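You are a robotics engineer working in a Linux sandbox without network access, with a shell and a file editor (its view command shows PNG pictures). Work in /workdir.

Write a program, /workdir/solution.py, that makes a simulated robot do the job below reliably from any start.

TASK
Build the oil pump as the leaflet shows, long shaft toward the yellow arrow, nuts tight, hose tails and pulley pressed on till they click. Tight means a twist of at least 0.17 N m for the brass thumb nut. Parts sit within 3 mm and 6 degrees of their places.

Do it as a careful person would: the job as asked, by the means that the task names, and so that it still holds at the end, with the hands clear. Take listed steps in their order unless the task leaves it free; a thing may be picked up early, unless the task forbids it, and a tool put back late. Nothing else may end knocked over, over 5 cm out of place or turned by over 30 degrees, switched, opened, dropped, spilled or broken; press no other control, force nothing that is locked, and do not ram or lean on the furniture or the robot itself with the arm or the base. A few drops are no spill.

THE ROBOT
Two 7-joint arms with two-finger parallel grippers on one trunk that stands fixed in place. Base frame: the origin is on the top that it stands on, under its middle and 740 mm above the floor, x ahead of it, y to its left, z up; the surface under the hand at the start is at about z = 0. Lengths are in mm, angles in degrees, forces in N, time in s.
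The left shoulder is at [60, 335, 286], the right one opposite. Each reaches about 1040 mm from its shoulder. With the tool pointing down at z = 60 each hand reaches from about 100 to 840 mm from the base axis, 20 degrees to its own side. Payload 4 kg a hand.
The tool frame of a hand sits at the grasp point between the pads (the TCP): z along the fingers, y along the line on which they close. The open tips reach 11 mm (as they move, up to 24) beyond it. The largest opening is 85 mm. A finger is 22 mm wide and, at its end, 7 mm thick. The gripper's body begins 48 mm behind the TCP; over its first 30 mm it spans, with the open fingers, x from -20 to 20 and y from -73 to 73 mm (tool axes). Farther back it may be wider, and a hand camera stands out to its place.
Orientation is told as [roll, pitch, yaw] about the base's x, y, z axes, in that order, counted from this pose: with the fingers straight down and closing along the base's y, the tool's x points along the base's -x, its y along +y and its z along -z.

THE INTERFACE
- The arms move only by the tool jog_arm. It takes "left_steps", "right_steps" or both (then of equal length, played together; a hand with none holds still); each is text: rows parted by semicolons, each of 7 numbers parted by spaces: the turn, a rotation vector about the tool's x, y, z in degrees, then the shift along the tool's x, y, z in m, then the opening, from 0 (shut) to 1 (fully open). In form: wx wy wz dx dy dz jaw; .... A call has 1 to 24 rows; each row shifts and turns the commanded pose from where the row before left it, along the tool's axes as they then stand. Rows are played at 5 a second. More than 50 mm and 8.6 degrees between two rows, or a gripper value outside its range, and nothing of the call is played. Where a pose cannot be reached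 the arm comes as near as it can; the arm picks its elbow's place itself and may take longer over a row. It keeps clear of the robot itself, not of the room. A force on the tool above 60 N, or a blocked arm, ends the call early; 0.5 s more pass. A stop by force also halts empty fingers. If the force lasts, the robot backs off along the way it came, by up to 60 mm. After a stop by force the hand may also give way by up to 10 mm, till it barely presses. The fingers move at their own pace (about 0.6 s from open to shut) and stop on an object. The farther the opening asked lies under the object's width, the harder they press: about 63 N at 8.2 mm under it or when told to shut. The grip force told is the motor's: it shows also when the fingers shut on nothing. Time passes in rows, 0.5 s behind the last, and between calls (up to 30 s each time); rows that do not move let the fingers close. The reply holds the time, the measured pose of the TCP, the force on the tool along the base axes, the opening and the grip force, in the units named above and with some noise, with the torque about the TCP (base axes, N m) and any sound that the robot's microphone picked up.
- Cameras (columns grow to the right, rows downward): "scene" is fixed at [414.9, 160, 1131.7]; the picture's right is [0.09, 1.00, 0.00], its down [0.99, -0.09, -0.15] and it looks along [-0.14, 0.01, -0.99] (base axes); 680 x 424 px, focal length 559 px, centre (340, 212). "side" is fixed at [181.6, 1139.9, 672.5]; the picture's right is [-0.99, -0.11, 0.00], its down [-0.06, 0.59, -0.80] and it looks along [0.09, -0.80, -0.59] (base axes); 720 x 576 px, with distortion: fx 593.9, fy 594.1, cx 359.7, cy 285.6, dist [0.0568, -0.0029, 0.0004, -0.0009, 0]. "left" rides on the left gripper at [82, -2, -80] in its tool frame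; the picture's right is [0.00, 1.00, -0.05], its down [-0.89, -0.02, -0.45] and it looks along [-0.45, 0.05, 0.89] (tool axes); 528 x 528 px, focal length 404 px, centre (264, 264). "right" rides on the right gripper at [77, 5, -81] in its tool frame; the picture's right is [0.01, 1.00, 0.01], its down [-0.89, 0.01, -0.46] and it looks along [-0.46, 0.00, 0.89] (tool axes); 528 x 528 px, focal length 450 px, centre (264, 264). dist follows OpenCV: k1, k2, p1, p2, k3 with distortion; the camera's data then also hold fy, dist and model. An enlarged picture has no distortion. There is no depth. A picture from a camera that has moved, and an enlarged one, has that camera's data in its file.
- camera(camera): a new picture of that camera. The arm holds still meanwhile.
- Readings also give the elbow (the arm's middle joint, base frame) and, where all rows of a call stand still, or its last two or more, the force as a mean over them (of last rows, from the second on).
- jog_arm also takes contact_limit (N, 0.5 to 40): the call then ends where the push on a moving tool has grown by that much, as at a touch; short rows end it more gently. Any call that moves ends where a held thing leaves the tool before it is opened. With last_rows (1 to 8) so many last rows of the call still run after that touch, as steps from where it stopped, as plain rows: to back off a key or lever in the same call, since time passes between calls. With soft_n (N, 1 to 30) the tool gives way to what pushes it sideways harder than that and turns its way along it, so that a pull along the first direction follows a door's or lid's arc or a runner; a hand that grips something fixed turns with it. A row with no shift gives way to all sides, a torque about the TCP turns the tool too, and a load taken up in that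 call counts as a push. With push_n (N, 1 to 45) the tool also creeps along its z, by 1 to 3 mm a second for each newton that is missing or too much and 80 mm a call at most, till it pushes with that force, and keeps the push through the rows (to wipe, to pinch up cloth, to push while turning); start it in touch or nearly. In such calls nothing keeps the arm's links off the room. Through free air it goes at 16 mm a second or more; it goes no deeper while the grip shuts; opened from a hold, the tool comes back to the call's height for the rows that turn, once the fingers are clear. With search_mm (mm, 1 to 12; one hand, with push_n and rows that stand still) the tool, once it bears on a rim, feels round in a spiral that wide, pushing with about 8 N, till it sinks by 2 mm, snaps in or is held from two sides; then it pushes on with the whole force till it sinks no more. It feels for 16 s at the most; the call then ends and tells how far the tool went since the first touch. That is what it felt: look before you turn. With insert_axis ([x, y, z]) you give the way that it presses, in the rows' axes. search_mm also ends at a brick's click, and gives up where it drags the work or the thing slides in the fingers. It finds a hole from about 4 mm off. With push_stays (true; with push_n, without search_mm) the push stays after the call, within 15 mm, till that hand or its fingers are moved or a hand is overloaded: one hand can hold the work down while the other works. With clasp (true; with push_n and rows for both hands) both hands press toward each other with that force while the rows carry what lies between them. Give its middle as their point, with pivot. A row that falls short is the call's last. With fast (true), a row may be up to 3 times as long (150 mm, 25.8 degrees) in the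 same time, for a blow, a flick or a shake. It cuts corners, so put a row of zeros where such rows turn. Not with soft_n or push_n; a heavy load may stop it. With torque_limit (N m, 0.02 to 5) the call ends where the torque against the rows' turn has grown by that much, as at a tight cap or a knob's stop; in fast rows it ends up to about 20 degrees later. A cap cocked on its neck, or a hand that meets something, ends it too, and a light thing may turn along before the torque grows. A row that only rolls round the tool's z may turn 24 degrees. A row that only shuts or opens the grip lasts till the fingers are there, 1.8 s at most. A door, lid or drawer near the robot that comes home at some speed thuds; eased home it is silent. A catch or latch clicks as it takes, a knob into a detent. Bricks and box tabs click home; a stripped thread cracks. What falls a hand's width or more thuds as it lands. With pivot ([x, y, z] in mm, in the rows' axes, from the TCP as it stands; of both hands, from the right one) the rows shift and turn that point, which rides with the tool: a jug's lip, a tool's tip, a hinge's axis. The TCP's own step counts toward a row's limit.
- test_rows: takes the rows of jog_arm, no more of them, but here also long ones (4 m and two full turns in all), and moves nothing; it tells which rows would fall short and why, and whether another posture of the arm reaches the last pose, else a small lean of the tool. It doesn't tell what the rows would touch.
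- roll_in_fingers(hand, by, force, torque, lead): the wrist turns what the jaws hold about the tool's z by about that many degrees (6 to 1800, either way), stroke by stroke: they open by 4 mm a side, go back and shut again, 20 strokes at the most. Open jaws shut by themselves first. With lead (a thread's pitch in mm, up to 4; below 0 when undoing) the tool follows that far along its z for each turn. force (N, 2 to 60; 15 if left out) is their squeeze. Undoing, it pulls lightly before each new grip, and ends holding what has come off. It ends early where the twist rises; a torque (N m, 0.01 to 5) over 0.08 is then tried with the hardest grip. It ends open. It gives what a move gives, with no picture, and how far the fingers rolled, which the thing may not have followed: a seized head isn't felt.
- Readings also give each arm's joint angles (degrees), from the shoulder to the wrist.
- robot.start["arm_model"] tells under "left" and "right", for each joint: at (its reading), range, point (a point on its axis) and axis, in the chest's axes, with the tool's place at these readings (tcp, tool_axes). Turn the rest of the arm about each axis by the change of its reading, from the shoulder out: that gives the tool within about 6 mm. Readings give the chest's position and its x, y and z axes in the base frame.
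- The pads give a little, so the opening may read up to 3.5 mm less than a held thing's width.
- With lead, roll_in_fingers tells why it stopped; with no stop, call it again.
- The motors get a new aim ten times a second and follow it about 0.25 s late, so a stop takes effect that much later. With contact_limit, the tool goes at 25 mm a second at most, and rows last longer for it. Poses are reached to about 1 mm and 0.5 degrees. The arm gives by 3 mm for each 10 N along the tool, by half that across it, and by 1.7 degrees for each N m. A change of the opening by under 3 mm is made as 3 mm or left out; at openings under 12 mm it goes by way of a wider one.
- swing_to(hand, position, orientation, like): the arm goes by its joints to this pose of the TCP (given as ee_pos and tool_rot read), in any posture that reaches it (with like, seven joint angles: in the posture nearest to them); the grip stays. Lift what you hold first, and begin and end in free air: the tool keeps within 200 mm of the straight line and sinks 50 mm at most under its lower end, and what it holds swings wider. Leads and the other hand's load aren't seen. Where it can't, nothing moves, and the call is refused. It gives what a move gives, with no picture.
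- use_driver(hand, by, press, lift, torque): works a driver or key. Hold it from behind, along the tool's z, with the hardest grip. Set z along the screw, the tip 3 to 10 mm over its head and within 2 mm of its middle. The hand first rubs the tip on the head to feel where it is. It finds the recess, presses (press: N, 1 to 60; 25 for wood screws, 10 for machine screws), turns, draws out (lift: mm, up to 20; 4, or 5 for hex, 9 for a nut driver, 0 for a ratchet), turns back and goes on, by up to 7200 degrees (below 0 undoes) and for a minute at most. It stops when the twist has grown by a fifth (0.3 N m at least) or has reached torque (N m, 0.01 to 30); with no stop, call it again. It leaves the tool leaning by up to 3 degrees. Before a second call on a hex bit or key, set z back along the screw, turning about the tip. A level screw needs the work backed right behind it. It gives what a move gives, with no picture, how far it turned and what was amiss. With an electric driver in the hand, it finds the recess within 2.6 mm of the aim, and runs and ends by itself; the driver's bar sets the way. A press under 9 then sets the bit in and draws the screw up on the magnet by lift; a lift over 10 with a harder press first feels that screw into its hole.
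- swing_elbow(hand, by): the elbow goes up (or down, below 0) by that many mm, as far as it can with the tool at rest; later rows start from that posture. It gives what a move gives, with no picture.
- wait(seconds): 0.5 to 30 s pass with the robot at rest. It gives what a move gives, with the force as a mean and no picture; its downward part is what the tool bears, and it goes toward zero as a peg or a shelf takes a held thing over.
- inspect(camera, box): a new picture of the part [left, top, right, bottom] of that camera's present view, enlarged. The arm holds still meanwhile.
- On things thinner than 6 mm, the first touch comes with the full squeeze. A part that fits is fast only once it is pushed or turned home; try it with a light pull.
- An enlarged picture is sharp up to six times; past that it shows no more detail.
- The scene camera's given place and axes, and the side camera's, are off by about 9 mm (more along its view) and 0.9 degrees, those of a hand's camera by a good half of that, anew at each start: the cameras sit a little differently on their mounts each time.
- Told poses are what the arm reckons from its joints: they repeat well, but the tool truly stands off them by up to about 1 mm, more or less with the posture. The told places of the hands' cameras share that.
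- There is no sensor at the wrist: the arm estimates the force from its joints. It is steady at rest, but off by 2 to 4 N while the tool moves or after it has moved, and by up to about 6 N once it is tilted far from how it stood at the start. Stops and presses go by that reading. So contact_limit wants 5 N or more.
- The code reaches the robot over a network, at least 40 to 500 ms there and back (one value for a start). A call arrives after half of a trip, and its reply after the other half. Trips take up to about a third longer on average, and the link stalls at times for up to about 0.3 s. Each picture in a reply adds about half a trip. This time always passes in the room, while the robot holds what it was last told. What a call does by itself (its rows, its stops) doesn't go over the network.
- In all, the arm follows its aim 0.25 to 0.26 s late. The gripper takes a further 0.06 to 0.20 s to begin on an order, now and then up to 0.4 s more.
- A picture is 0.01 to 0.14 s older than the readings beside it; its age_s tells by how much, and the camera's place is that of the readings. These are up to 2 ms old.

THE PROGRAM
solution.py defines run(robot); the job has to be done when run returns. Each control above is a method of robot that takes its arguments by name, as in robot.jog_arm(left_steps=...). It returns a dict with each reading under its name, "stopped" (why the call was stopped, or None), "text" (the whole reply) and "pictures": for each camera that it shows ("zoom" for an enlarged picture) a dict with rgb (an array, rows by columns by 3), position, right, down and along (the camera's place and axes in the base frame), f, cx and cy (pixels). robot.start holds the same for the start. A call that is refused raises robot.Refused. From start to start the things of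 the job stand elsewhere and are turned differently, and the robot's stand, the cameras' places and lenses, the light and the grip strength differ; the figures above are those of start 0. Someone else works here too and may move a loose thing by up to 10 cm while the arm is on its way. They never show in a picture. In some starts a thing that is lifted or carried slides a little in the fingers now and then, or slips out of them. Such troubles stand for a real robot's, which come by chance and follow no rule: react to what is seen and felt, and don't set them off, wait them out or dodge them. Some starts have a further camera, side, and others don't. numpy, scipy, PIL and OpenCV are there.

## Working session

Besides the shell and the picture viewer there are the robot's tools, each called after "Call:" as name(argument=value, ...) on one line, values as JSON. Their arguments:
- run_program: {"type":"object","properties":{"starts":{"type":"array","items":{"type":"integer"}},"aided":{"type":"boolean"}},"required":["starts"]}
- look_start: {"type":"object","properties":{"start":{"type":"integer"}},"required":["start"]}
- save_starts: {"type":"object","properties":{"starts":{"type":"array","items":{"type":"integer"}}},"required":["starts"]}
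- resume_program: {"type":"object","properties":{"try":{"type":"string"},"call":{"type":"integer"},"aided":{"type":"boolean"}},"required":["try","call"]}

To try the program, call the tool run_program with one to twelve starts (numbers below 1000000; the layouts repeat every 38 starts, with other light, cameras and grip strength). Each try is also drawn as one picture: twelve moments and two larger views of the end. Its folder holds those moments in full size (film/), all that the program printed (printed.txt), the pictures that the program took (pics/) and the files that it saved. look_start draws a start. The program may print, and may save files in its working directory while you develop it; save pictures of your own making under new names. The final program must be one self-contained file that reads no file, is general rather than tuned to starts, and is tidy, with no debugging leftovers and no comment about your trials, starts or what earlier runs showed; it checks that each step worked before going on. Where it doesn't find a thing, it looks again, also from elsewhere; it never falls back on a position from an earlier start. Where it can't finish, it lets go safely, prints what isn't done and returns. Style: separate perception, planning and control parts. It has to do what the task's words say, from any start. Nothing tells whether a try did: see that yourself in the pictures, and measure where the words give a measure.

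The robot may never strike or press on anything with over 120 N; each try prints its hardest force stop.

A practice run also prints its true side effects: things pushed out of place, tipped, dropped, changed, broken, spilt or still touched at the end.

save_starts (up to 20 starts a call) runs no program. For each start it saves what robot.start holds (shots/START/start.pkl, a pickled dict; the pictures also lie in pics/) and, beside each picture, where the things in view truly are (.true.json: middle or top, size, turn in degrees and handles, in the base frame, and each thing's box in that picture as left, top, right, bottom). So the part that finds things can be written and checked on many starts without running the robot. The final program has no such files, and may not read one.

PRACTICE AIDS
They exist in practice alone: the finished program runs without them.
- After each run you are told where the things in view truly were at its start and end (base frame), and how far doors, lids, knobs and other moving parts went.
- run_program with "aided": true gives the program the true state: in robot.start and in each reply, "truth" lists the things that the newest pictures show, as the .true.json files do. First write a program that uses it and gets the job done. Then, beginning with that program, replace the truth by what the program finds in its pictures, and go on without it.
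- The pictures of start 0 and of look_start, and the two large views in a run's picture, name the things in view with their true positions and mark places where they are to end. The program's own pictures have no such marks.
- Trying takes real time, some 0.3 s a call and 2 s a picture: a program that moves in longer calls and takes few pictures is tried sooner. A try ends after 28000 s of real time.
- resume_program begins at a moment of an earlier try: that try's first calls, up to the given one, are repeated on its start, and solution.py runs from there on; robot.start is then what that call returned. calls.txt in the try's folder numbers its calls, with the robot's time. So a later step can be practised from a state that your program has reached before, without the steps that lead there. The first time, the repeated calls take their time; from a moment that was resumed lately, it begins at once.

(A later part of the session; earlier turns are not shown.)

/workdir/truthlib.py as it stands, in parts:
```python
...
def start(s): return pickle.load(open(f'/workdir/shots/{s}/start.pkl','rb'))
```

View /workdir/v/scenes3.png

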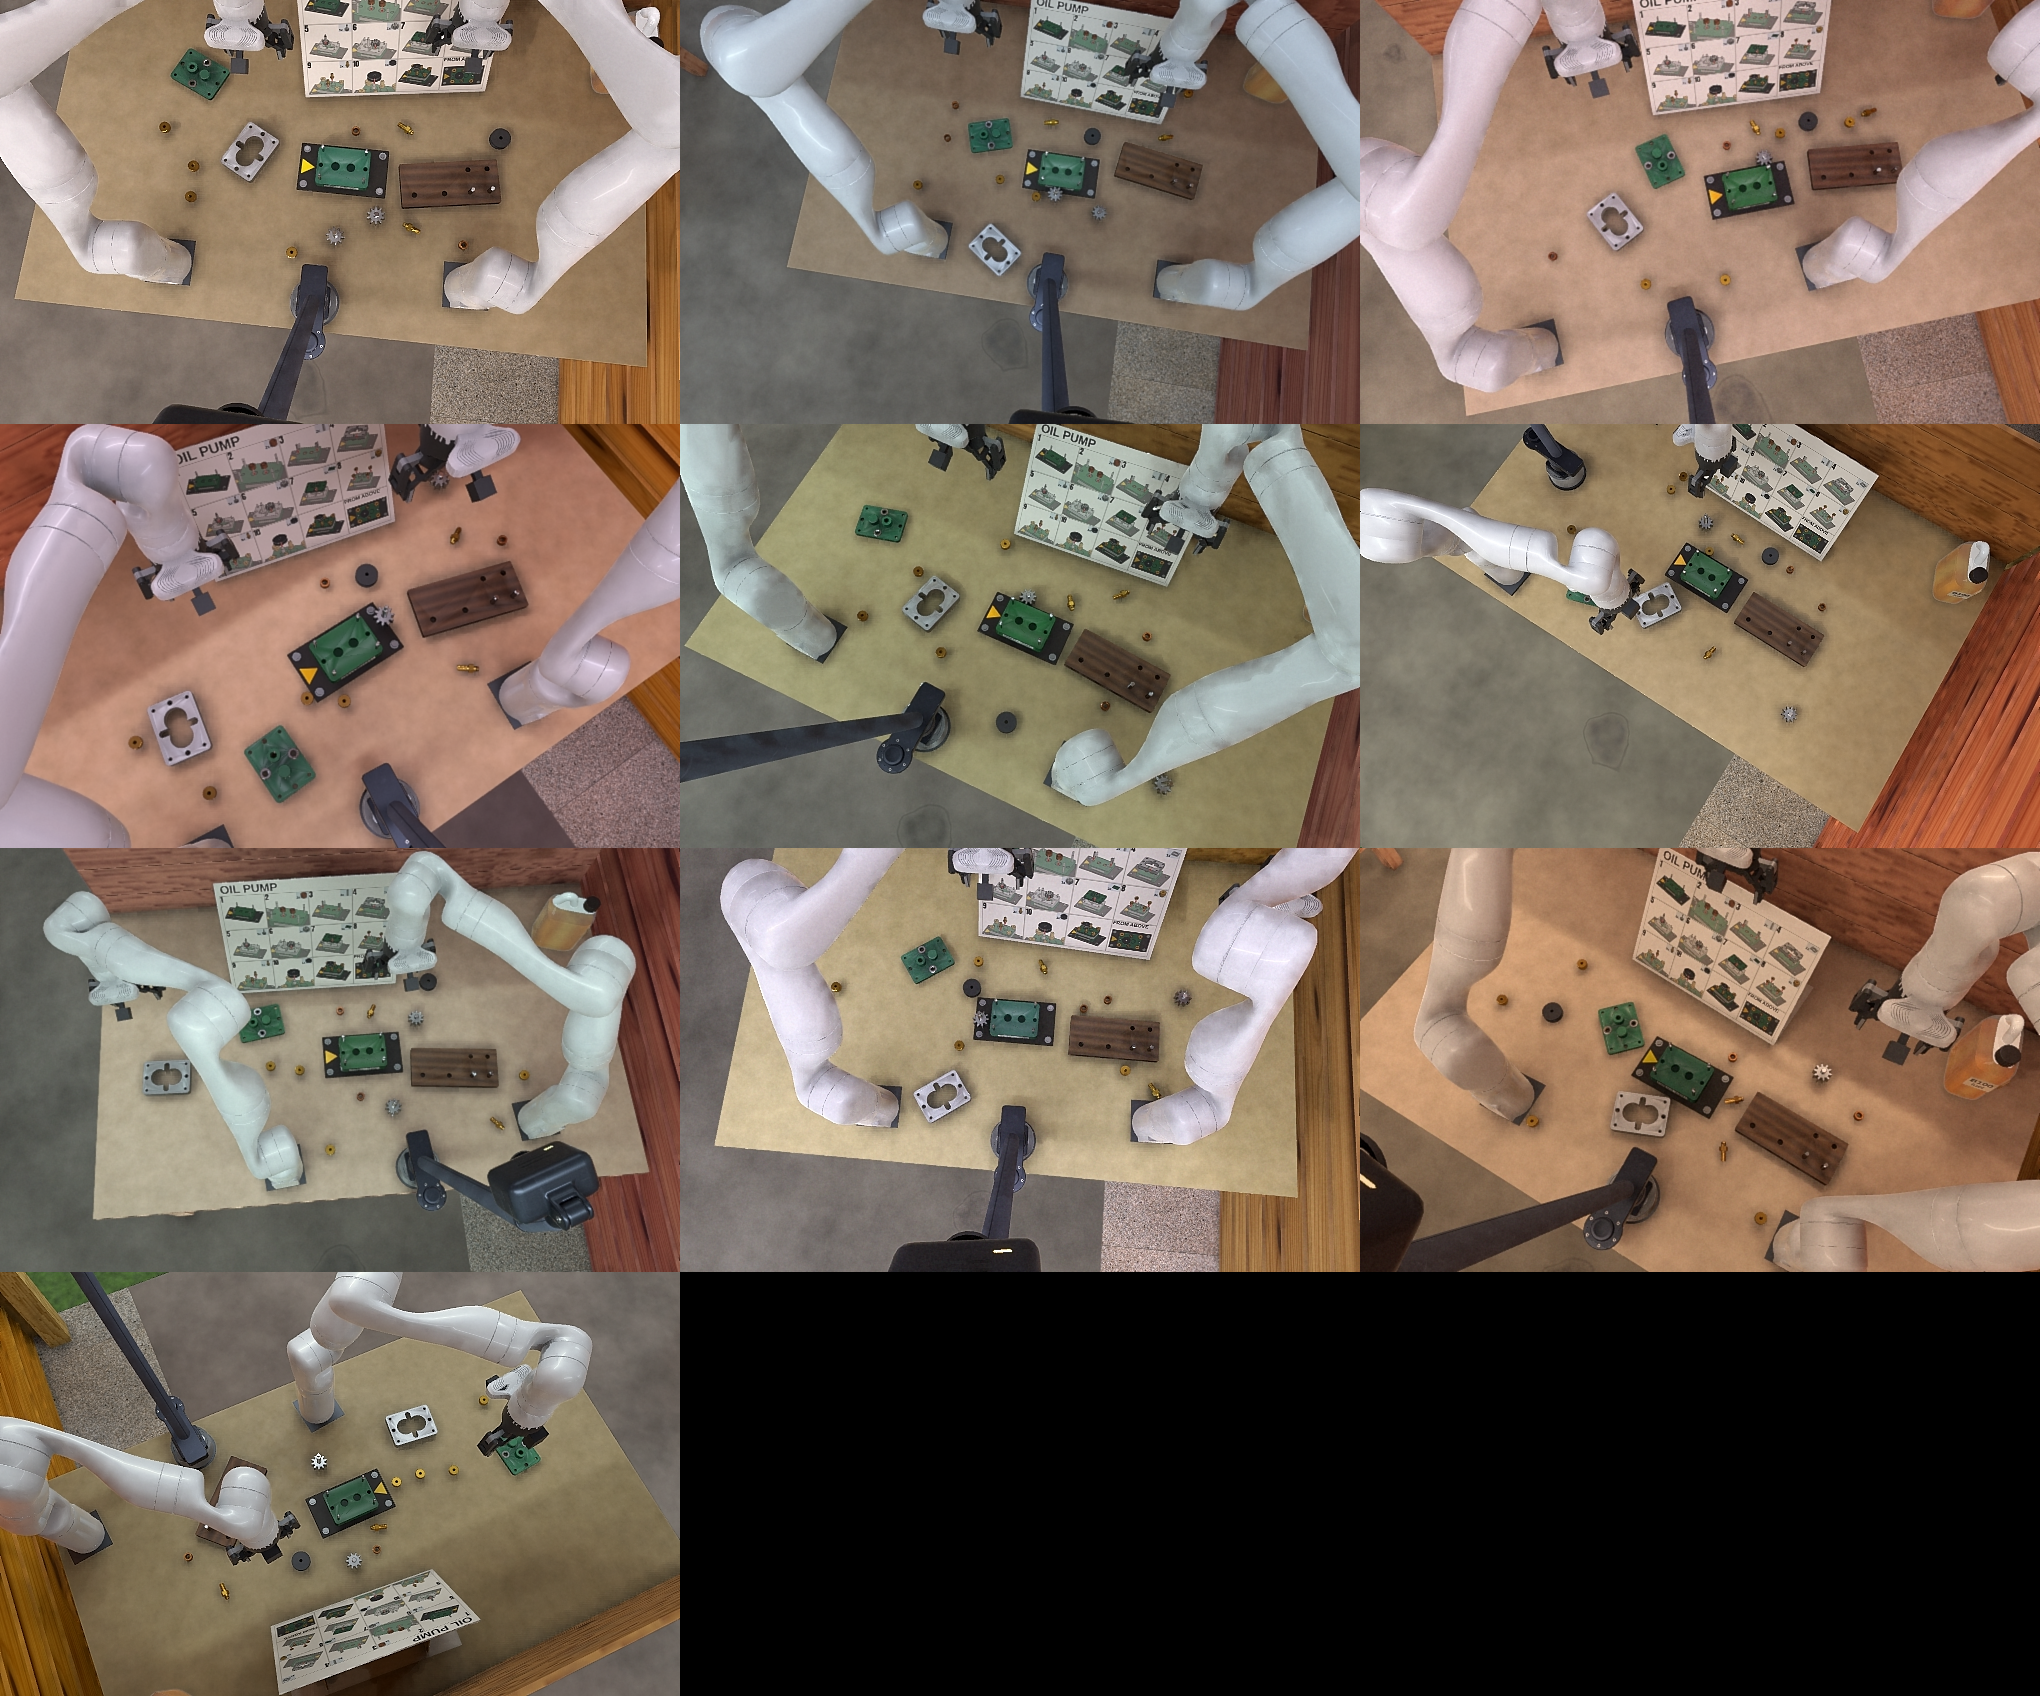

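```bash
cd /workdir; mkdir -p dev; cat > dev/basic.py <<'E'
import numpy as np, pickle, time
from scipy.spatial.transform import Rotation as Rot
from PIL import Image
R0=np.diag([-1.,1,-1])
def rotm(rpy): return Rot.from_euler('xyz',rpy,degrees=True).as_matrix()@R0
def rpy(R): return Rot.from_matrix(R@R0).as_euler('xyz',degrees=True)
class B:
    def __init__(s,robot):
        s.r=robot; s.last=robot.start; s.jaw={'left':1,'right':1}; s.n=0
    def pose(s,h): return np.array(s.last[h+'_ee_pos']),rotm(s.last[h+'_tool_rot'])
    def move(s,h,p,o,jaw=None,step=45,hold=1,**kw):
        if jaw is not None: s.jaw[h]=jaw
        p0,Ra=s.pose(h); Rb=rotm(o) if np.ndim(o)==1 else o; p=np.array(p,float)
        rv=Rot.from_matrix(Ra.T@Rb).as_rotvec()
        n=int(max(1,np.ceil(np.linalg.norm(p-p0)/step),np.ceil(np.degrees(np.linalg.norm(rv))/8)))
        rows=[];R=Ra
        for i in range(n):
            d=R.T@(p-p0)/n/1000
            rows.append(' '.join('%.6f'%x for x in [*np.degrees(rv/n),*d,s.jaw[h]]))
            R=R@Rot.from_rotvec(rv/n).as_matrix()
        rows+=['0 0 0 0 0 0 %f'%s.jaw[h]]*hold
        for i in range(0,len(rows),24):
            s.last=s.r.jog_arm(**{h+'_steps':';'.join(rows[i:i+24])},**kw)
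            if s.last['stopped']: break
        l=s.last
        print('move',h,p.round(1),'->',l[h+'_ee_pos'],l[h+'_tool_rot'],l[h+'_force'],l[h+'_opening'],l[h+'_finger_force'],l['stopped'],l['t'],list(l['pictures']))
        return s.last
    def save(s,pic,name):
        pickle.dump((pic,{k:v for k,v in s.last.items() if k!='pictures'}),open(name+'.pkl','wb')); Image.fromarray(pic['rgb']).save(name+'.png')
    def cam(s,c,name):
        r=s.r.camera(camera=c); pic=r['pictures'][c]; s.save(pic,name); return pic
    def zoom(s,c,box,name):
        r=s.r.inspect(camera=c,box=[int(x) for x in box]); pic=r['pictures']['zoom']; s.save(pic,name); s.zr=r; return pic
def proj(c,P):
    d=np.array(P,float)-c['position']; z=d@c['along']
    return np.array([c['cx']+c['f']*(d@c['right'])/z,c['cy']+c['f']*(d@c['down'])/z])
E
cat dev/basic.py > solution.py; cat >> solution.py <<'E'
def run(robot):
    b=B(robot)
    print(robot.start.get('truth'))
    t=time.time()
    r=b.move('right',[340,185,330],[0,-30,-12])
    print(r['text'], time.time()-t)
    c=b.cam('right','leaf')
    for i,(x,y) in enumerate([(0,0),(1,0),(0,1),(1,1)]):
        z=b.zoom('right',[20+x*220,60+y*150,20+x*220+260,60+y*150+200],'leaf%d'%i)
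    print(b.zr['text'],{k:(v if k!='rgb' else v.shape) for k,v in z.items()})
    b.move('right',[330,270,200],[0,0,0])
    c=b.cam('right','base')
    u=proj(c,[335,275,20])
    z=b.zoom('right',[u[0]-110,max(0,u[1]-110),u[0]+110,u[1]+110],'basez')
    print(b.zr['text'],{k:(v if k!='rgb' else v.shape) for k,v in z.items()})
    for nm,P,w in [('tail',[418,295,8],44),('bush',[463,261,6],44),('sg',[460,197,22],50),('nut',[345,394,10],44)]:
        u=proj(c,P); z=b.zoom('right',[u[0]-w,u[1]-w,u[0]+w,u[1]+w],nm)
    print(b.zr['text'],{k:(v if k!='rgb' else v.shape) for k,v in z.items()})
    b.move('right',[380,60,200],[0,0,0])
    c=b.cam('right','pul')
    u=proj(c,[392,90,7]);w=50; b.zoom('right',[u[0]-w,u[1]-w,u[0]+w,u[1]+w],'pulz')
    b.move('left',[430,700,200],[0,0,0])
    c=b.cam('left','cov')
    u=proj(c,[427,705,12]);w=100; b.zoom('left',[u[0]-w,u[1]-w,u[0]+w,u[1]+w],'covz')
    b.move('left',[260,520,200],[0,0,0])
    c=b.cam('left','case')
    u=proj(c,[236,511,12]);w=110; b.zoom('left',[u[0]-w,u[1]-w,u[0]+w,u[1]+w],'casez')
    c=robot.start['pictures']['side']
    for nm,P,w in [('s_lg',[203,253,41],50),('s_base',[335,275,20],60)]:
        u=proj(c,P); z=b.zoom('side',[u[0]-w,u[1]-w,u[0]+w,u[1]+w],nm)
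    print(time.time()-t)
E
```

```text
(no output)
```

Call:
run_program(starts=[0], aided=true)

```text
start 0: the program ran to its end; ended at 15 s after 24 calls; force stops 0; side effects: none; picture: runs/003_start0/film.png
truly, at the start (base frame, mm): gear case middle [236.0, 511.0, 9.0], turned 77.0 degrees; pump cover middle [427.0, 705.0, 12.0], turned 178.0 degrees; long shaft gear middle [203.0, 253.0, 41.0], turned -104.0 degrees; short shaft gear middle [460.0, 197.0, 22.0], turned 170.0 degrees; bronze bush middle [463.0, 261.0, 6.0], turned 67.0 degrees; dowel pin middle [183.0, -30.0, 25.0], turned -155.0 degrees; bronze bush middle [241.0, -139.0, 6.0], turned 43.0 degrees; dowel pin middle [209.0, -64.0, 25.0], turned 145.0 degrees; hose tail middle [361.0, -103.0, 8.0], turned 176.0 degrees; hose tail middle [418.0, 295.0, 8.0], turned 66.0 degrees; brass thumb nut middle [393.0, 534.0, 10.0], turned 127.0 degrees; brass thumb nut middle [275.0, 712.0, 10.0], turned -44.0 degrees; brass thumb nut middle [345.0, 394.0, 10.0], turned -16.0 degrees; brass thumb nut middle [357.0, 457.0, 10.0], turned -18.0 degrees; belt pulley middle [392.0, 90.0, 7.0], turned -16.0 degrees; oil pump leaflet middle [621.0, 132.0, 129.0], turned -102.0 degrees
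truly, at the end (base frame, mm): gear case middle [236.0, 511.0, 9.0], turned 77.0 degrees; pump cover middle [427.0, 705.0, 12.0], turned 178.0 degrees; long shaft gear middle [203.0, 253.0, 41.0], turned -104.0 degrees; short shaft gear middle [460.0, 197.0, 22.0], turned 170.0 degrees; bronze bush middle [463.0, 261.0, 6.0], turned 67.0 degrees; dowel pin middle [183.0, -30.0, 25.0], turned -155.0 degrees; bronze bush middle [241.0, -139.0, 6.0], turned 43.0 degrees; dowel pin middle [209.0, -64.0, 25.0], turned 145.0 degrees; hose tail middle [361.0, -103.0, 8.0], turned 176.0 degrees; hose tail middle [418.0, 295.0, 8.0], turned 66.0 degrees; brass thumb nut middle [393.0, 534.0, 10.0], turned 127.0 degrees; brass thumb nut middle [275.0, 712.0, 10.0], turned -44.0 degrees; brass thumb nut middle [345.0, 394.0, 10.0], turned -16.0 degrees; brass thumb nut middle [357.0, 457.0, 10.0], turned -18.0 degrees; belt pulley middle [392.0, 90.0, 7.0], turned -16.0 degrees; oil pump leaflet middle [621.0, 132.0, 129.0], turned -102.0 degrees
': 0, 'foot_top_z': [0.0, 20.0]}, {'name': 'belt pulley', 'centre': [392.0, 90.0, 7.0], 'size': [46.0, 46.0, 15.0], 'yaw': -16.0, 'tilt': 0, 'foot_top_z': [0.0, 15.0]}, {'name': 'oil pump leaflet', 'centre': [621.0, 132.0, 129.0], 'size': [408.0, 187.0, 258.0], 'yaw': -102.0, 'tilt': 0, 'foot_top_z': [0.0, 257.0]}]
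move right [340. 185. 330.] -> [339.4, 184.9, 329.8] [0.0, -30.0, -12.1] [0.5, 2.3, 0.5] 85.3 0.1 None 1.9 []
t: 1.9
left_ee_pos: [433.9, 542.7, 316.1]
left_tool_rot: [0.0, 0.0, 0.0]
left_force: [-0.1, -0.3, 0.3]
left_moment: [0.1, 0.0, 0.04]
left_opening: 85.3
left_finger_force: 0.0
left_joint angles: [-4.8, 18.3, 35.0, 85.6, -10.6, 79.5, -139.7]
left_elbow: [194.1, 348.1, 684.1]
right_ee_pos: [339.4, 184.9, 329.8]
right_tool_rot: [0.0, -30.0, -12.1]
right_force: [0.5, 2.3, 0.5]
right_moment: [-0.16, 0.06, -0.42]
right_opening: 85.3
right_finger_force: 0.1
right_joint angles: [80.1, 36.2, 7.2, 58.8, 25.8, 83.9, 91.0]
right_elbow: [107.9, -86.0, 625.2]
right joints allow a turn about the tool's z of: [290.0, -90.0]
chest position: [-0.1, -0.0, 285.9]
chest axes: [[1.0, 0.0, 0.0], [0.0, 1.0, 0.0], [0.0, 0.0, 1.0]] 1.3109493255615234
2.03 times; it has an f, cx and cy of its own {'position': array([235.2, 211.6, 361.2]), 'right': array([ 0.2065,  0.9784, -0.0141]), 'down': array([ 0.5336, -0.1005,  0.8398]), 'along': array([ 0.8202, -0.1809, -0.5427]), 'f': 913.9, 'cx': 48.7, 'cy': 170.6, 'age_s': 0.042, 'rgb': (528, 528, 3)}
move right [330. 270. 200.] -> [330.2, 269.6, 200.0] [0.0, 0.0, 0.2] [-0.5, 1.5, 0.5] 85.3 0.1 None 5.0 []
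2.40 times; it has an f, cx and cy of its own {'position': array([252.1, 273.7, 281.3]), 'right': array([-0.0116,  0.9999, -0.0098]), 'down': array([0.8892, 0.0147, 0.4573]), 'along': array([ 0.4574, -0.0035, -0.8893]), 'f': 1080.1, 'cx': 254.4, 'cy': 448.8, 'age_s': 0.021, 'rgb': (528, 528, 3)}
6.00 times; it has an f, cx and cy of its own {'position': array([252.1, 273.7, 281.2]), 'right': array([-0.0115,  0.9999, -0.0101]), 'down': array([0.889 , 0.0147, 0.4576]), 'along': array([ 0.4577, -0.0037, -0.8891]), 'f': 2700.2, 'cx': -888.0, 'cy': 648.0, 'age_s': 0.016, 'rgb': (528, 528, 3)}
move right [380.  60. 200.] -> [379.8, 59.6, 199.8] [0.1, 0.0, 0.1] [-1.4, 3.3, 1.2] 85.3 0.0 None 8.5 []
move left [430. 700. 200.] -> [429.6, 700.4, 199.9] [-0.1, 0.0, 0.0] [2.1, 2.0, 2.1] 85.3 0.0 None 10.8 []
move left [260. 520. 200.] -> [260.3, 519.3, 199.9] [0.0, -0.1, 0.0] [0.0, 2.6, 0.2] 85.3 0.0 None 13.4 []
20.023603200912476
```

```bash
cd /workdir; ls runs/003_start0 runs/003_start0/*/ | head -90 | tr '\n' ' '; cat > mont.py <<'E'
import sys
from PIL import Image
def mont(files,out,cols=3,size=None):
    ims=[Image.open(f).convert('RGB') if isinstance(f,str) else Image.fromarray(f) for f in files]
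    if size: ims=[i.resize((size,int(size*i.height/i.width)),Image.LANCZOS) for i in ims]
    w=max(i.width for i in ims);h=max(i.height for i in ims)
    W=Image.new('RGB',(w*min(cols,len(ims)),h*((len(ims)+cols-1)//cols)))
    for k,i in enumerate(ims): W.paste(i,((k%cols)*w,(k//cols)*h))
    W.save(out)
if __name__=='__main__':
    mont(sys.argv[4:],sys.argv[1],int(sys.argv[2]),int(sys.argv[3]))
E
cd runs/003_start0; python3 ../../mont.py ../../v/a.png 2 0 leaf0.png leaf1.png leaf2.png leaf3.png; python3 ../../mont.py ../../v/b.png 3 0 basez.png tail.png bush.png sg.png nut.png pulz.png covz.png casez.png s_lg.png
```

```text
runs/003_start0: base.pkl base.png basez.pkl basez.png bush.pkl bush.png calls.txt case.pkl case.png casez.pkl casez.png cov.pkl cov.png covz.pkl covz.png film film.png leaf.pkl leaf.png leaf0.pkl leaf0.png leaf1.pkl leaf1.png leaf2.pkl leaf2.png leaf3.pkl leaf3.png nut.pkl nut.png pics printed.txt pul.pkl pul.png pulz.pkl pulz.png s_base.pkl s_base.png s_lg.pkl s_lg.png sg.pkl sg.png solution.py tail.pkl tail.png  runs/003_start0/film/: 00_0s.png 01_0s.png 02_5s.png 03_5s.png 04_5s.png 05_5s.png 06_11s.png 07_11s.png 08_11s.png 09_11s.png 10_15s.png 11_15s.png  runs/003_start0/pics/: 000_left.json 000_left.png 000_right.json 000_right.png 000_scene.json 000_scene.png 000_side.json 000_side.png 002_right.json 002_right.png 003_zoom.json 003_zoom.png 004_zoom.json 004_zoom.png 005_zoom.json 005_zoom.png 006_zoom.json 006_zoom.png 008_right.json 008_right.png 010_zoom.json 010_zoom.png 011_zoom.json 011_zoom.png 012_zoom.json 012_zoom.png 013_zoom.json 013_zoom.png 014_zoom.json 
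```

View /workdir/v/a.png

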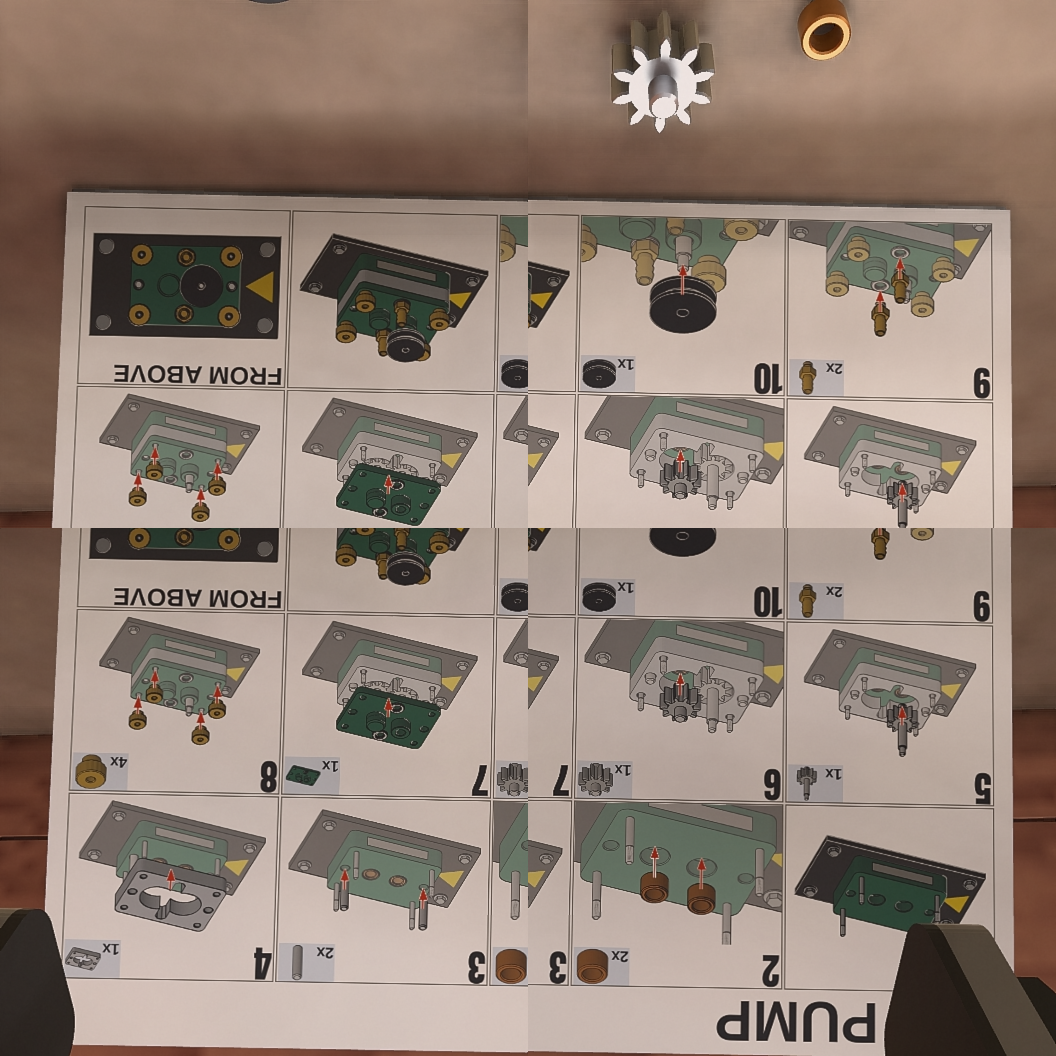

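View /workdir/v/b.png

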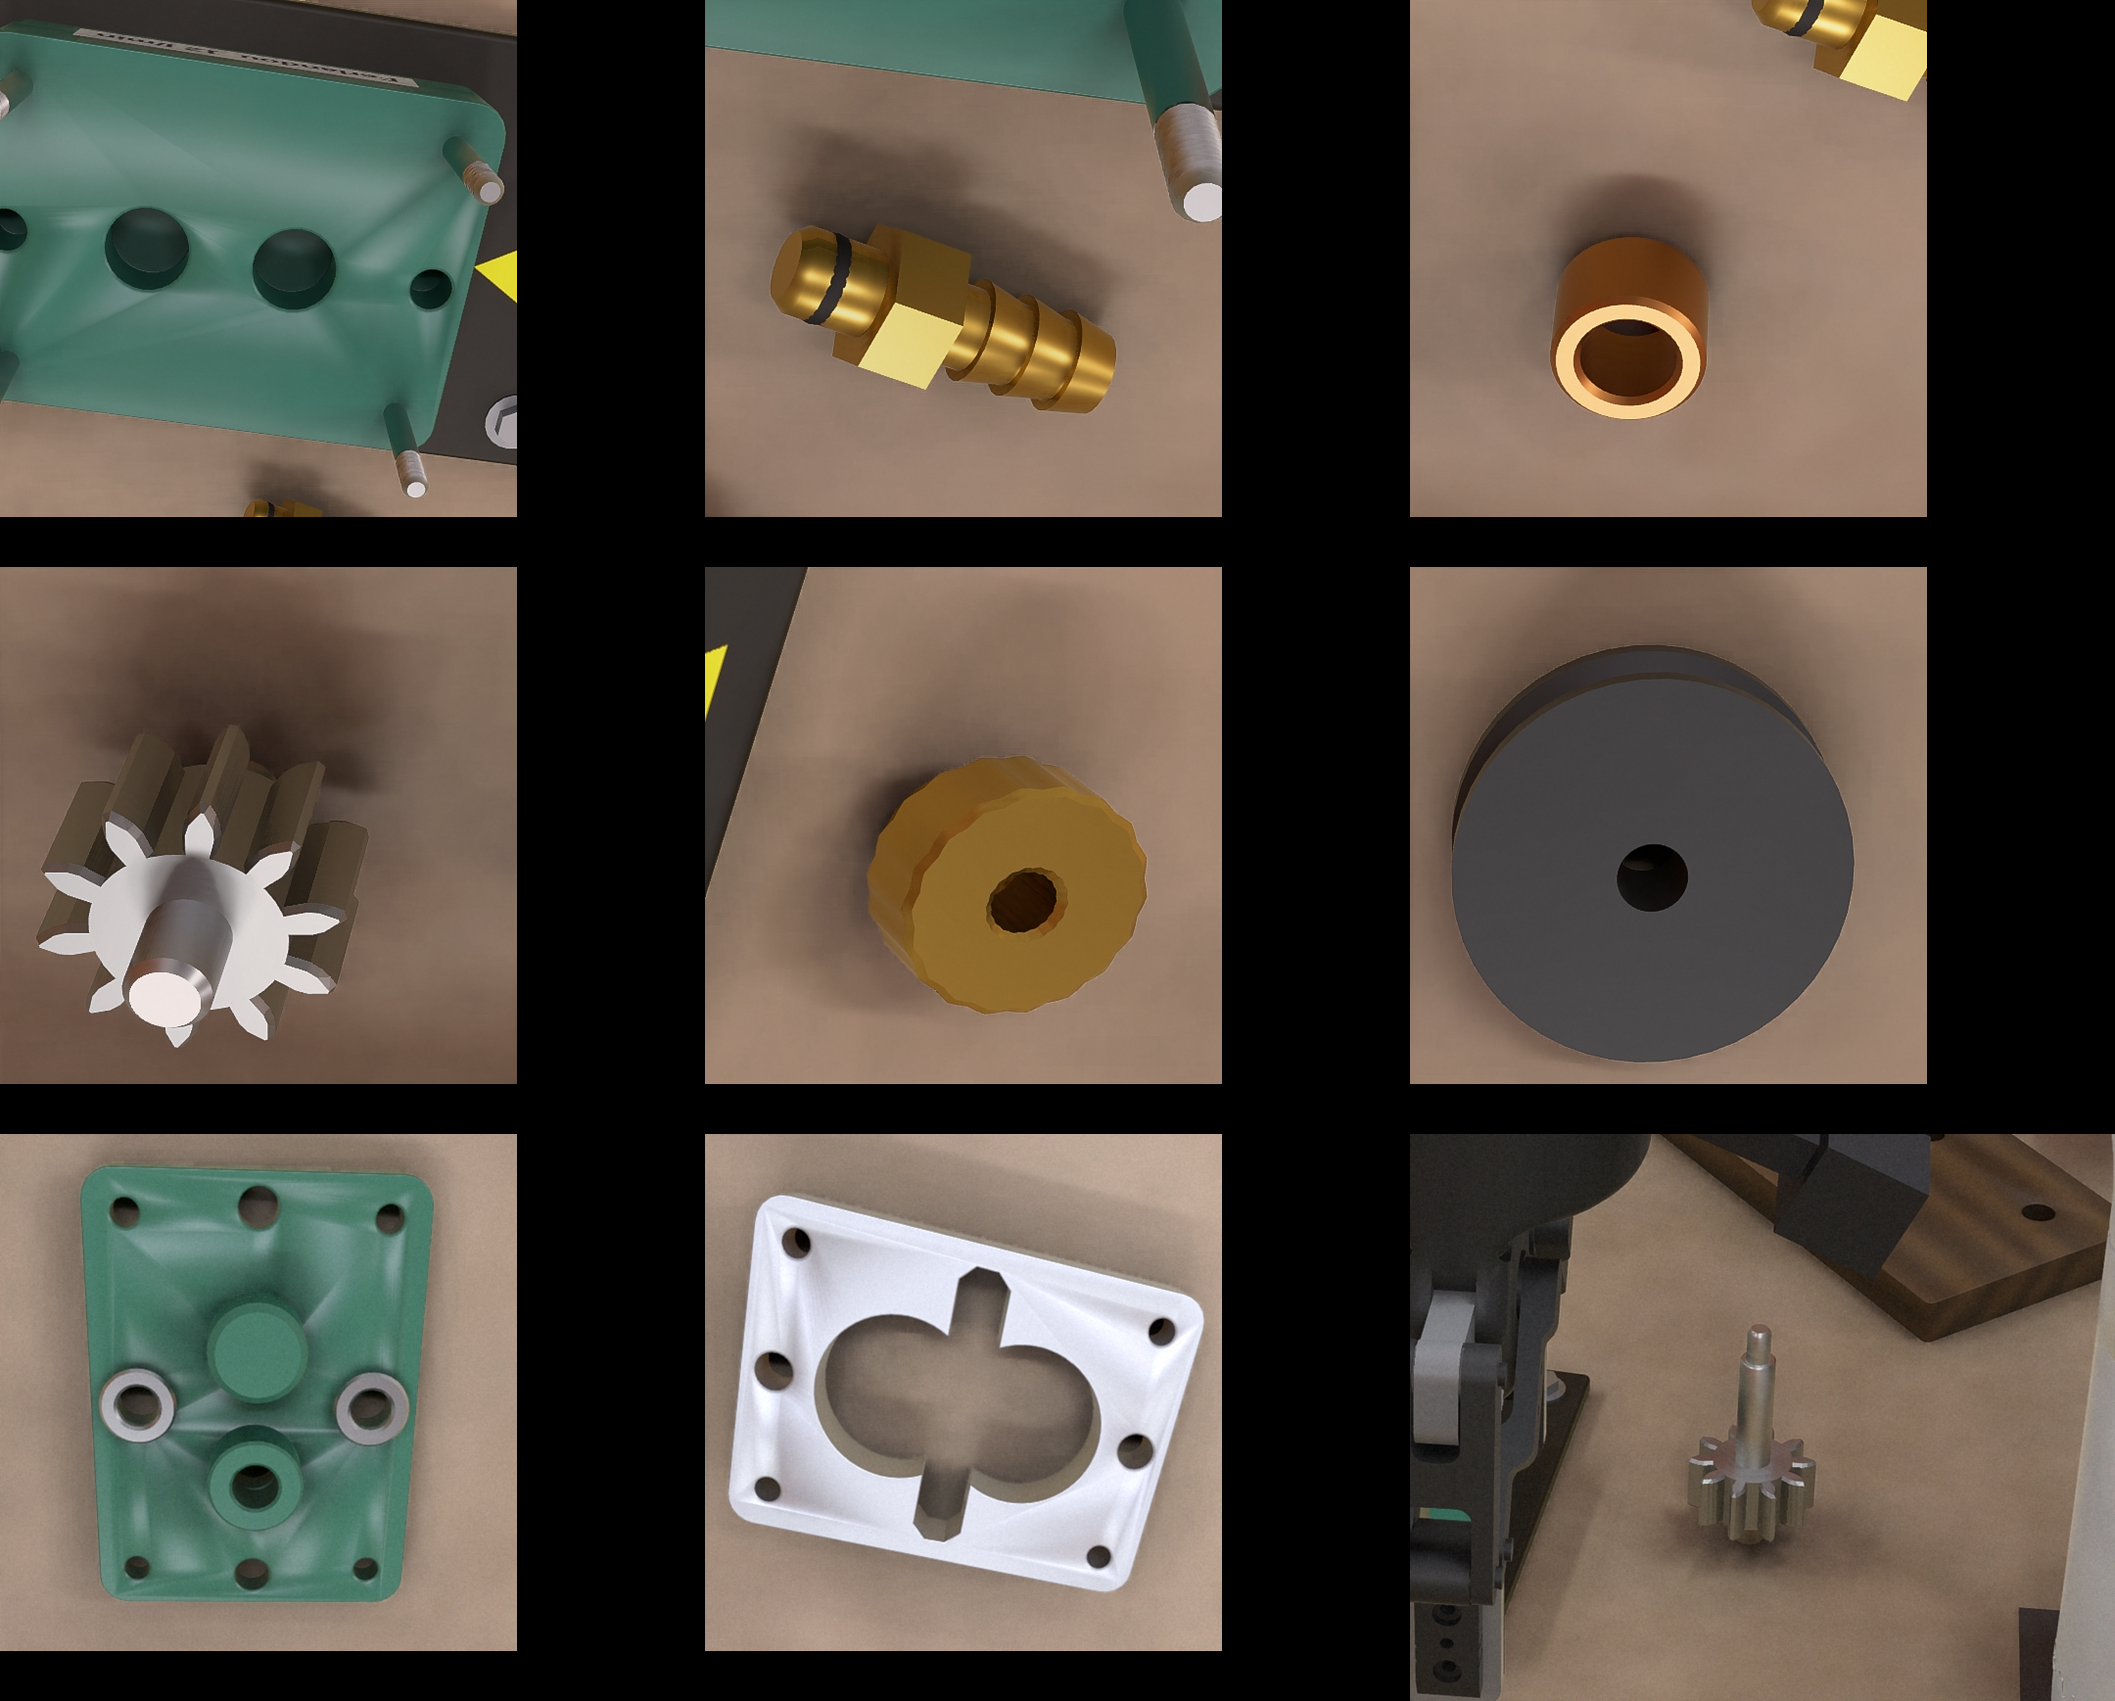

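```bash
cd /workdir; cat dev/basic.py > solution.py; cat >> solution.py <<'E'
def run(robot):
    b=B(robot)
    def show(r,h='right'):
        b.last=r; print(r['t'],r[h+'_ee_pos'],r[h+'_tool_rot'],r[h+'_force'],r[h+'_joint angles'],r[h+'_opening'],r['stopped'])
    b.move('right',[330,0,200],[0,0,-20])
    for i in range(2): show(robot.jog_arm(right_steps='0 0 0 0 0 0 1'))
    for d in [.3,.3,.3,-.3,-.3,-.3,-1,1]: show(robot.jog_arm(right_steps='0 0 0 0 %f 0 1'%(d/1000)))
    for i in range(3): show(robot.jog_arm(right_steps=';'.join(['0 0 20 0 0 0 1']*4)))
    r=robot.test_rows(right_steps='0 0 0 0 0 0.1 1; 0 0 0 0.9 0 0 1'); print(r)
    r=robot.test_rows(right_steps='0 0 0 0 0 0.1 1'); print(r)
    r=robot.test_rows(right_steps='0 0 120 0 0 0.1 1'); print(r)
    t=time.time()
    r=robot.swing_to(hand='right',position=[400,-300,330],orientation=[0,0,180],like=[0,20,0,80,0,80,0]); show(r); print(time.time()-t, r['text'][-300:])
    r=robot.swing_to(hand='left',position=[400,330,330],orientation=[0,0,180],like=[0,20,0,80,0,80,0]); show(r,'left')
    r=robot.swing_to(hand='right',position=[400,-100,330],orientation=[0,0,180],like=[30,20,0,80,0,80,0]); show(r)
    r=robot.swing_to(hand='left',position=[400,300,350],orientation=[0,116,90],like=[-30,40,0,80,0,80,0]); show(r,'left')
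    for yaw in (180,90):
      for jaw in (1,.3,0):
        b.move('right',[400,-100,330],[0,0,yaw],jaw=jaw,hold=5); show(b.last)
        c=b.cam('left','g_%d_%d'%(yaw,jaw*10))
        u=proj(c,[400,-100,390]); w=85
        b.zoom('left',[u[0]-w,u[1]-w,u[0]+w,u[1]+w],'gz_%d_%d'%(yaw,jaw*10))
        if yaw==90: b.cam('right','own_%d'%(jaw*10))
E
```

```text
(no output)
```

Call:
run_program(starts=[0], aided=true)

```text
start 0: the program crashed; ended at 32 s after 21 calls; force stops 0; side effects: none; picture: runs/004_start0/film.png
truly, at the start (base frame, mm): gear case middle [236.0, 511.0, 9.0], turned 77.0 degrees; pump cover middle [427.0, 705.0, 12.0], turned 178.0 degrees; long shaft gear middle [203.0, 253.0, 41.0], turned -104.0 degrees; short shaft gear middle [460.0, 197.0, 22.0], turned 170.0 degrees; bronze bush middle [463.0, 261.0, 6.0], turned 67.0 degrees; dowel pin middle [183.0, -30.0, 25.0], turned -155.0 degrees; bronze bush middle [241.0, -139.0, 6.0], turned 43.0 degrees; dowel pin middle [209.0, -64.0, 25.0], turned 145.0 degrees; hose tail middle [361.0, -103.0, 8.0], turned 176.0 degrees; hose tail middle [418.0, 295.0, 8.0], turned 66.0 degrees; brass thumb nut middle [393.0, 534.0, 10.0], turned 127.0 degrees; brass thumb nut middle [275.0, 712.0, 10.0], turned -44.0 degrees; brass thumb nut middle [345.0, 394.0, 10.0], turned -16.0 degrees; brass thumb nut middle [357.0, 457.0, 10.0], turned -18.0 degrees; belt pulley middle [392.0, 90.0, 7.0], turned -16.0 degrees; oil pump leaflet middle [621.0, 132.0, 129.0], turned -102.0 degrees
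truly, at the end (base frame, mm): gear case middle [236.0, 511.0, 9.0], turned 77.0 degrees; pump cover middle [427.0, 705.0, 12.0], turned 178.0 degrees; long shaft gear middle [203.0, 253.0, 41.0], turned -104.0 degrees; short shaft gear middle [460.0, 197.0, 22.0], turned 170.0 degrees; bronze bush middle [463.0, 261.0, 6.0], turned 67.0 degrees; dowel pin middle [183.0, -30.0, 25.0], turned -155.0 degrees; bronze bush middle [241.0, -139.0, 6.0], turned 43.0 degrees; dowel pin middle [209.0, -64.0, 25.0], turned 145.0 degrees; hose tail middle [361.0, -103.0, 8.0], turned 176.0 degrees; hose tail middle [418.0, 295.0, 8.0], turned 66.0 degrees; brass thumb nut middle [393.0, 534.0, 10.0], turned 127.0 degrees; brass thumb nut middle [275.0, 712.0, 10.0], turned -44.0 degrees; brass thumb nut middle [345.0, 394.0, 10.0], turned -16.0 degrees; brass thumb nut middle [357.0, 457.0, 10.0], turned -18.0 degrees; belt pulley middle [392.0, 90.0, 7.0], turned -16.0 degrees; jerrycan cap middle [527.0, -323.0, 190.0], turned -59.0 degrees
0.0], 'yaw': 145.0, 'tilt': 0, 'foot_top_z': [5.0, 45.0]}, {'name': 'hose tail', 'centre': [361.0, -103.0, 8.0], 'size': [16.0, 19.0, 40.0], 'yaw': 176.0, 'tilt': 96, 'foot_top_z': [-3.0, 18.0]}, {'name': 'hose tail', 'centre': [418.0, 295.0, 8.0], 'size': [16.0, 19.0, 40.0], 'yaw': 66.0, 'tilt': 96, 'foot_top_z': [-3.0, 18.0]}, {'name': 'brass thumb nut', 'centre': [393.0, 534.0, 10.0], 'size': [24.0, 24.0, 20.0], 'yaw': 127.0, 'tilt': 0, 'foot_top_z': [0.0, 20.0]}, {'name': 'brass thumb nut', 'centre': [275.0, 712.0, 10.0], 'size': [24.0, 24.0, 20.0], 'yaw': -44.0, 'tilt': 0, 'foot_top_z': [0.0, 20.0]}, {'name': 'brass thumb nut', 'centre': [345.0, 394.0, 10.0], 'size': [24.0, 24.0, 20.0], 'yaw': -16.0, 'tilt': 0, 'foot_top_z': [0.0, 20.0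]}, {'name': 'brass thumb nut', 'centre': [357.0, 457.0, 10.0], 'size': [24.0, 24.0, 20.0], 'yaw': -18.0, 'tilt': 0, 'foot_top_z': [0.0, 20.0]}, {'name': 'belt pulley', 'centre': [392.0, 90.0, 7.0], 'size': [46.0, 46.0, 15.0], 'yaw': -16.0, 'tilt': 0, 'foot_top_z': [0.0, 15.0]}, {'name': 'parts block', 'centre': [174.0, 18.0, 8.0], 'size': [219.0, 99.0, 17.0], 'yaw': -52.0, 'tilt': 0, 'foot_top_z': [0.0, 17.0]}], 'pictures': {}}
20.9 [400.4, -300.2, 330.0] [0.1, -0.3, -179.9] [0.8, 2.9, 2.5] [-1.0, 5.1, -6.5, 97.0, 0.7, 78.2, -5.5] 85.3 None
3.7299365997314453 ht_force: [0.8, 2.9, 2.5]
right_moment: [-0.48, 0.24, -0.13]
right_opening: 85.3
right_finger_force: 0.0
right_joint angles: [-1.0, 5.1, -6.5, 97.0, 0.7, 78.2, -5.5]
right_elbow: [97.0, -336.0, 705.0]
chest position: [-0.1, -0.0, 285.9]
chest axes: [[1.0, 0.0, 0.0], [0.0, 1.0, 0.0], [0.0, 0.0, 1.0]]
28.6 [400.3, 330.1, 330.2] [0.3, 0.0, -179.8] [2.1, 1.3, 1.2] [-14.0, 5.1, -14.9, 97.1, 1.1, 78.0, -1.2] 85.3 None
31.7 [399.9, -99.9, 330.0] [0.0, 0.1, 179.8] [-0.1, 1.0, 0.7] [47.9, 13.8, 18.2, 86.8, -4.3, 80.0, -29.7] 85.3 None
Traceback (most recent call last):
  File "solution.py", line 52, in run
    r=robot.swing_to(hand='left',position=[400,300,350],orientation=[0,116,90],like=[-30,40,0,80,0,80,0]); show(r,'left')
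Refused: it found no way there; nothing moved
```

```bash
cd /workdir; sed "s/'truth'.*//" runs/004_start0/printed.txt | head -17 | cut -c1-700; tail -4 runs/004_start0/calls.txt | cut -c1-200
```

```text
move right [330.   0. 200.] -> [330.4, -0.1, 199.9] [0.1, 0.1, -20.1] [0.9, 2.2, 1.6] 85.3 0.1 None 1.4 []
2.2 [330.4, 0.0, 199.9] [0.1, 0.1, -20.0] [1.0, 2.1, 1.6] [51.7, 22.2, 1.8, 99.6, -0.9, 58.2, 110.4] 85.3 None
2.9 [330.4, 0.1, 199.9] [0.1, 0.1, -20.0] [1.0, 2.2, 1.6] [51.7, 22.2, 1.8, 99.6, -0.9, 58.2, 110.4] 85.3 None
3.7 [330.4, 0.1, 199.9] [0.1, 0.1, -20.0] [1.0, 2.2, 1.6] [51.7, 22.2, 1.8, 99.6, -0.9, 58.2, 110.4] 85.3 None
4.5 [330.4, 0.1, 199.9] [0.1, 0.1, -20.0] [1.0, 2.2, 1.6] [51.7, 22.2, 1.8, 99.6, -0.9, 58.2, 110.4] 85.3 None
5.2 [330.3, 1.1, 200.0] [0.1, 0.1, -20.0] [-0.6, 0.5, 0.9] [51.8, 22.3, 1.7, 99.4, -0.9, 58.2, 110.3] 85.3 None
6.0 [330.3, 1.0, 199.9] [0.1, 0.1, -20.0] [-0.6, 0.5, 0.8] [51.8, 22.3, 1.7, 99.5, -0.9, 58.2, 110.3] 85.3 None
6.8 [330.2, -0.1, 199.9] [0.1, 0.1, -20.0] [-1.3, 1.2, 2.1] [51.7, 22.2, 1.7, 99.6, -0.9, 58.1, 110.4] 85.3 None
7.6 [330.2, 0.0, 200.0] [0.1, 0.1, -20.0] [-1.3, 1.2, 2.1] [51.7, 22.2, 1.7, 99.6, -0.9, 58.1, 110.4] 85.3 None
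8.3 [330.2, -0.9, 199.7] [0.1, 0.1, -20.1] [0.2, 3.1, 1.8] [51.6, 22.1, 1.7, 99.8, -0.9, 58.1, 110.4] 85.3 None
9.1 [330.3, 0.2, 200.1] [0.1, 0.1, -20.0] [-1.4, 4.4, 2.1] [51.7, 22.2, 1.7, 99.6, -0.9, 58.2, 110.4] 85.3 None
10.8 [329.1, 0.7, 200.0] [-0.2, -0.2, -100.0] [0.3, 1.6, 3.1] [92.2, 32.8, 63.6, 100.8, -31.7, 67.0, 61.0] 85.3 None
12.6 [330.0, -0.5, 199.7] [0.1, 0.1, 179.9] [0.1, 1.2, 0.5] [99.3, 55.5, 96.9, 101.4, -54.8, 89.1, 3.8] 85.3 None
14.6 [330.2, 0.3, 199.9] [0.2, 0.2, 99.9] [-1.2, 0.5, -0.8] [96.3, 68.1, 110.5, 100.9, -63.6, 104.5, -68.0] 85.3 None
{'stopped': None, 'text': 'every row is in reach', 'every row is in reach': '', 
{'stopped': None, 'text': 'every row is in reach', 'every row is in reach': '', 
{'stopped': None, 'text': 'right hand would fall short: row 1 (row 1: joint 6, 7 at its end (1 is at the shoulder); short by 5.0 mm and 5.0 degrees; another posture of the arm reaches the last pose)', 'right hand would fall short': 'row 1 (row 1: joint 6, 7 at its end (1 is at the shoulder); short by 5.0 mm and 5.0 degrees; another posture of the arm reaches the last pose)', 
17 14.8 s test_rows
18 20.9 s swing_to
19 28.6 s swing_to
20 31.7 s swing_to
```

```bash
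cd /workdir; sed -i 's/^import numpy as np, pickle, time/import numpy as np, pickle, time, builtins\n_log=open("log.txt","w")\ndef print(*a): builtins.print(*a,file=_log,flush=True)/' dev/basic.py; cat dev/basic.py > solution.py; cat >> solution.py <<'E'
def run(robot):
    b=B(robot)
    t=time.time()
    def show(r,h='right'):
        b.last=r; print(round(time.time()-t,1),r['t'],r[h+'_ee_pos'],r[h+'_tool_rot'],r[h+'_force'],r[h+'_joint angles'],r[h+'_opening'],r['stopped'])
    b.move('right',[330,0,200],[0,0,-20])
    for i in range(3): show(robot.jog_arm(right_steps=';'.join(['0 0 8 0 0 0 1']*10)))
    for i in range(2): show(robot.jog_arm(right_steps=';'.join(['0 0 -8 0 0 0 1']*10)))
    show(robot.swing_elbow(hand='right',by=200))
    show(b.move('right',[400,-400,300],[0,0,180]))
    show(b.move('right',[300,100,300],[0,0,-100]))
    show(b.move('right',[400,-100,330],[0,0,180]))
    r=robot.swing_to(hand='left',position=[400,300,350],orientation=[0,-64,-90],like=[-30,40,0,80,0,80,0]); show(r,'left')
    for yaw in (180,90):
      for jaw in (1,.3,0):
        b.move('right',[400,-100,330],[0,0,yaw],jaw=jaw,hold=5); show(b.last)
        c=b.cam('left','g_%d_%d'%(yaw,jaw*10))
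        u=proj(c,[400,-100,420]); w=105
        b.zoom('left',[u[0]-w,u[1]-w,u[0]+w,u[1]+w],'gz_%d_%d'%(yaw,jaw*10))
        if yaw==90: b.cam('right','own_%d'%(jaw*10))
E
```

```text
(no output)
```

Call:
run_program(starts=[0], aided=true)

```text
start 0: the program ran to its end; ended at 47 s after 32 calls; force stops 0; side effects: none; picture: runs/005_start0/film.png
truly, at the start (base frame, mm): gear case middle [236.0, 511.0, 9.0], turned 77.0 degrees; pump cover middle [427.0, 705.0, 12.0], turned 178.0 degrees; long shaft gear middle [203.0, 253.0, 41.0], turned -104.0 degrees; short shaft gear middle [460.0, 197.0, 22.0], turned 170.0 degrees; bronze bush middle [463.0, 261.0, 6.0], turned 67.0 degrees; dowel pin middle [183.0, -30.0, 25.0], turned -155.0 degrees; bronze bush middle [241.0, -139.0, 6.0], turned 43.0 degrees; dowel pin middle [209.0, -64.0, 25.0], turned 145.0 degrees; hose tail middle [361.0, -103.0, 8.0], turned 176.0 degrees; hose tail middle [418.0, 295.0, 8.0], turned 66.0 degrees; brass thumb nut middle [393.0, 534.0, 10.0], turned 127.0 degrees; brass thumb nut middle [275.0, 712.0, 10.0], turned -44.0 degrees; brass thumb nut middle [345.0, 394.0, 10.0], turned -16.0 degrees; brass thumb nut middle [357.0, 457.0, 10.0], turned -18.0 degrees; belt pulley middle [392.0, 90.0, 7.0], turned -16.0 degrees; oil pump leaflet middle [621.0, 132.0, 129.0], turned -102.0 degrees
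truly, at the end (base frame, mm): gear case middle [236.0, 511.0, 9.0], turned 77.0 degrees; pump cover middle [427.0, 705.0, 12.0], turned 178.0 degrees; long shaft gear middle [203.0, 253.0, 41.0], turned -104.0 degrees; short shaft gear middle [460.0, 197.0, 22.0], turned 170.0 degrees; bronze bush middle [463.0, 261.0, 6.0], turned 67.0 degrees; dowel pin middle [183.0, -30.0, 25.0], turned -155.0 degrees; bronze bush middle [241.0, -139.0, 6.0], turned 43.0 degrees; dowel pin middle [209.0, -64.0, 25.0], turned 145.0 degrees; hose tail middle [361.0, -103.0, 8.0], turned 176.0 degrees; hose tail middle [418.0, 295.0, 8.0], turned 66.0 degrees; brass thumb nut middle [393.0, 534.0, 10.0], turned 127.0 degrees; brass thumb nut middle [275.0, 712.0, 10.0], turned -44.0 degrees; brass thumb nut middle [345.0, 394.0, 10.0], turned -16.0 degrees; brass thumb nut middle [357.0, 457.0, 10.0], turned -18.0 degrees; belt pulley middle [392.0, 90.0, 7.0], turned -16.0 degrees; jerrycan cap middle [527.0, -323.0, 190.0], turned -59.0 degrees
```

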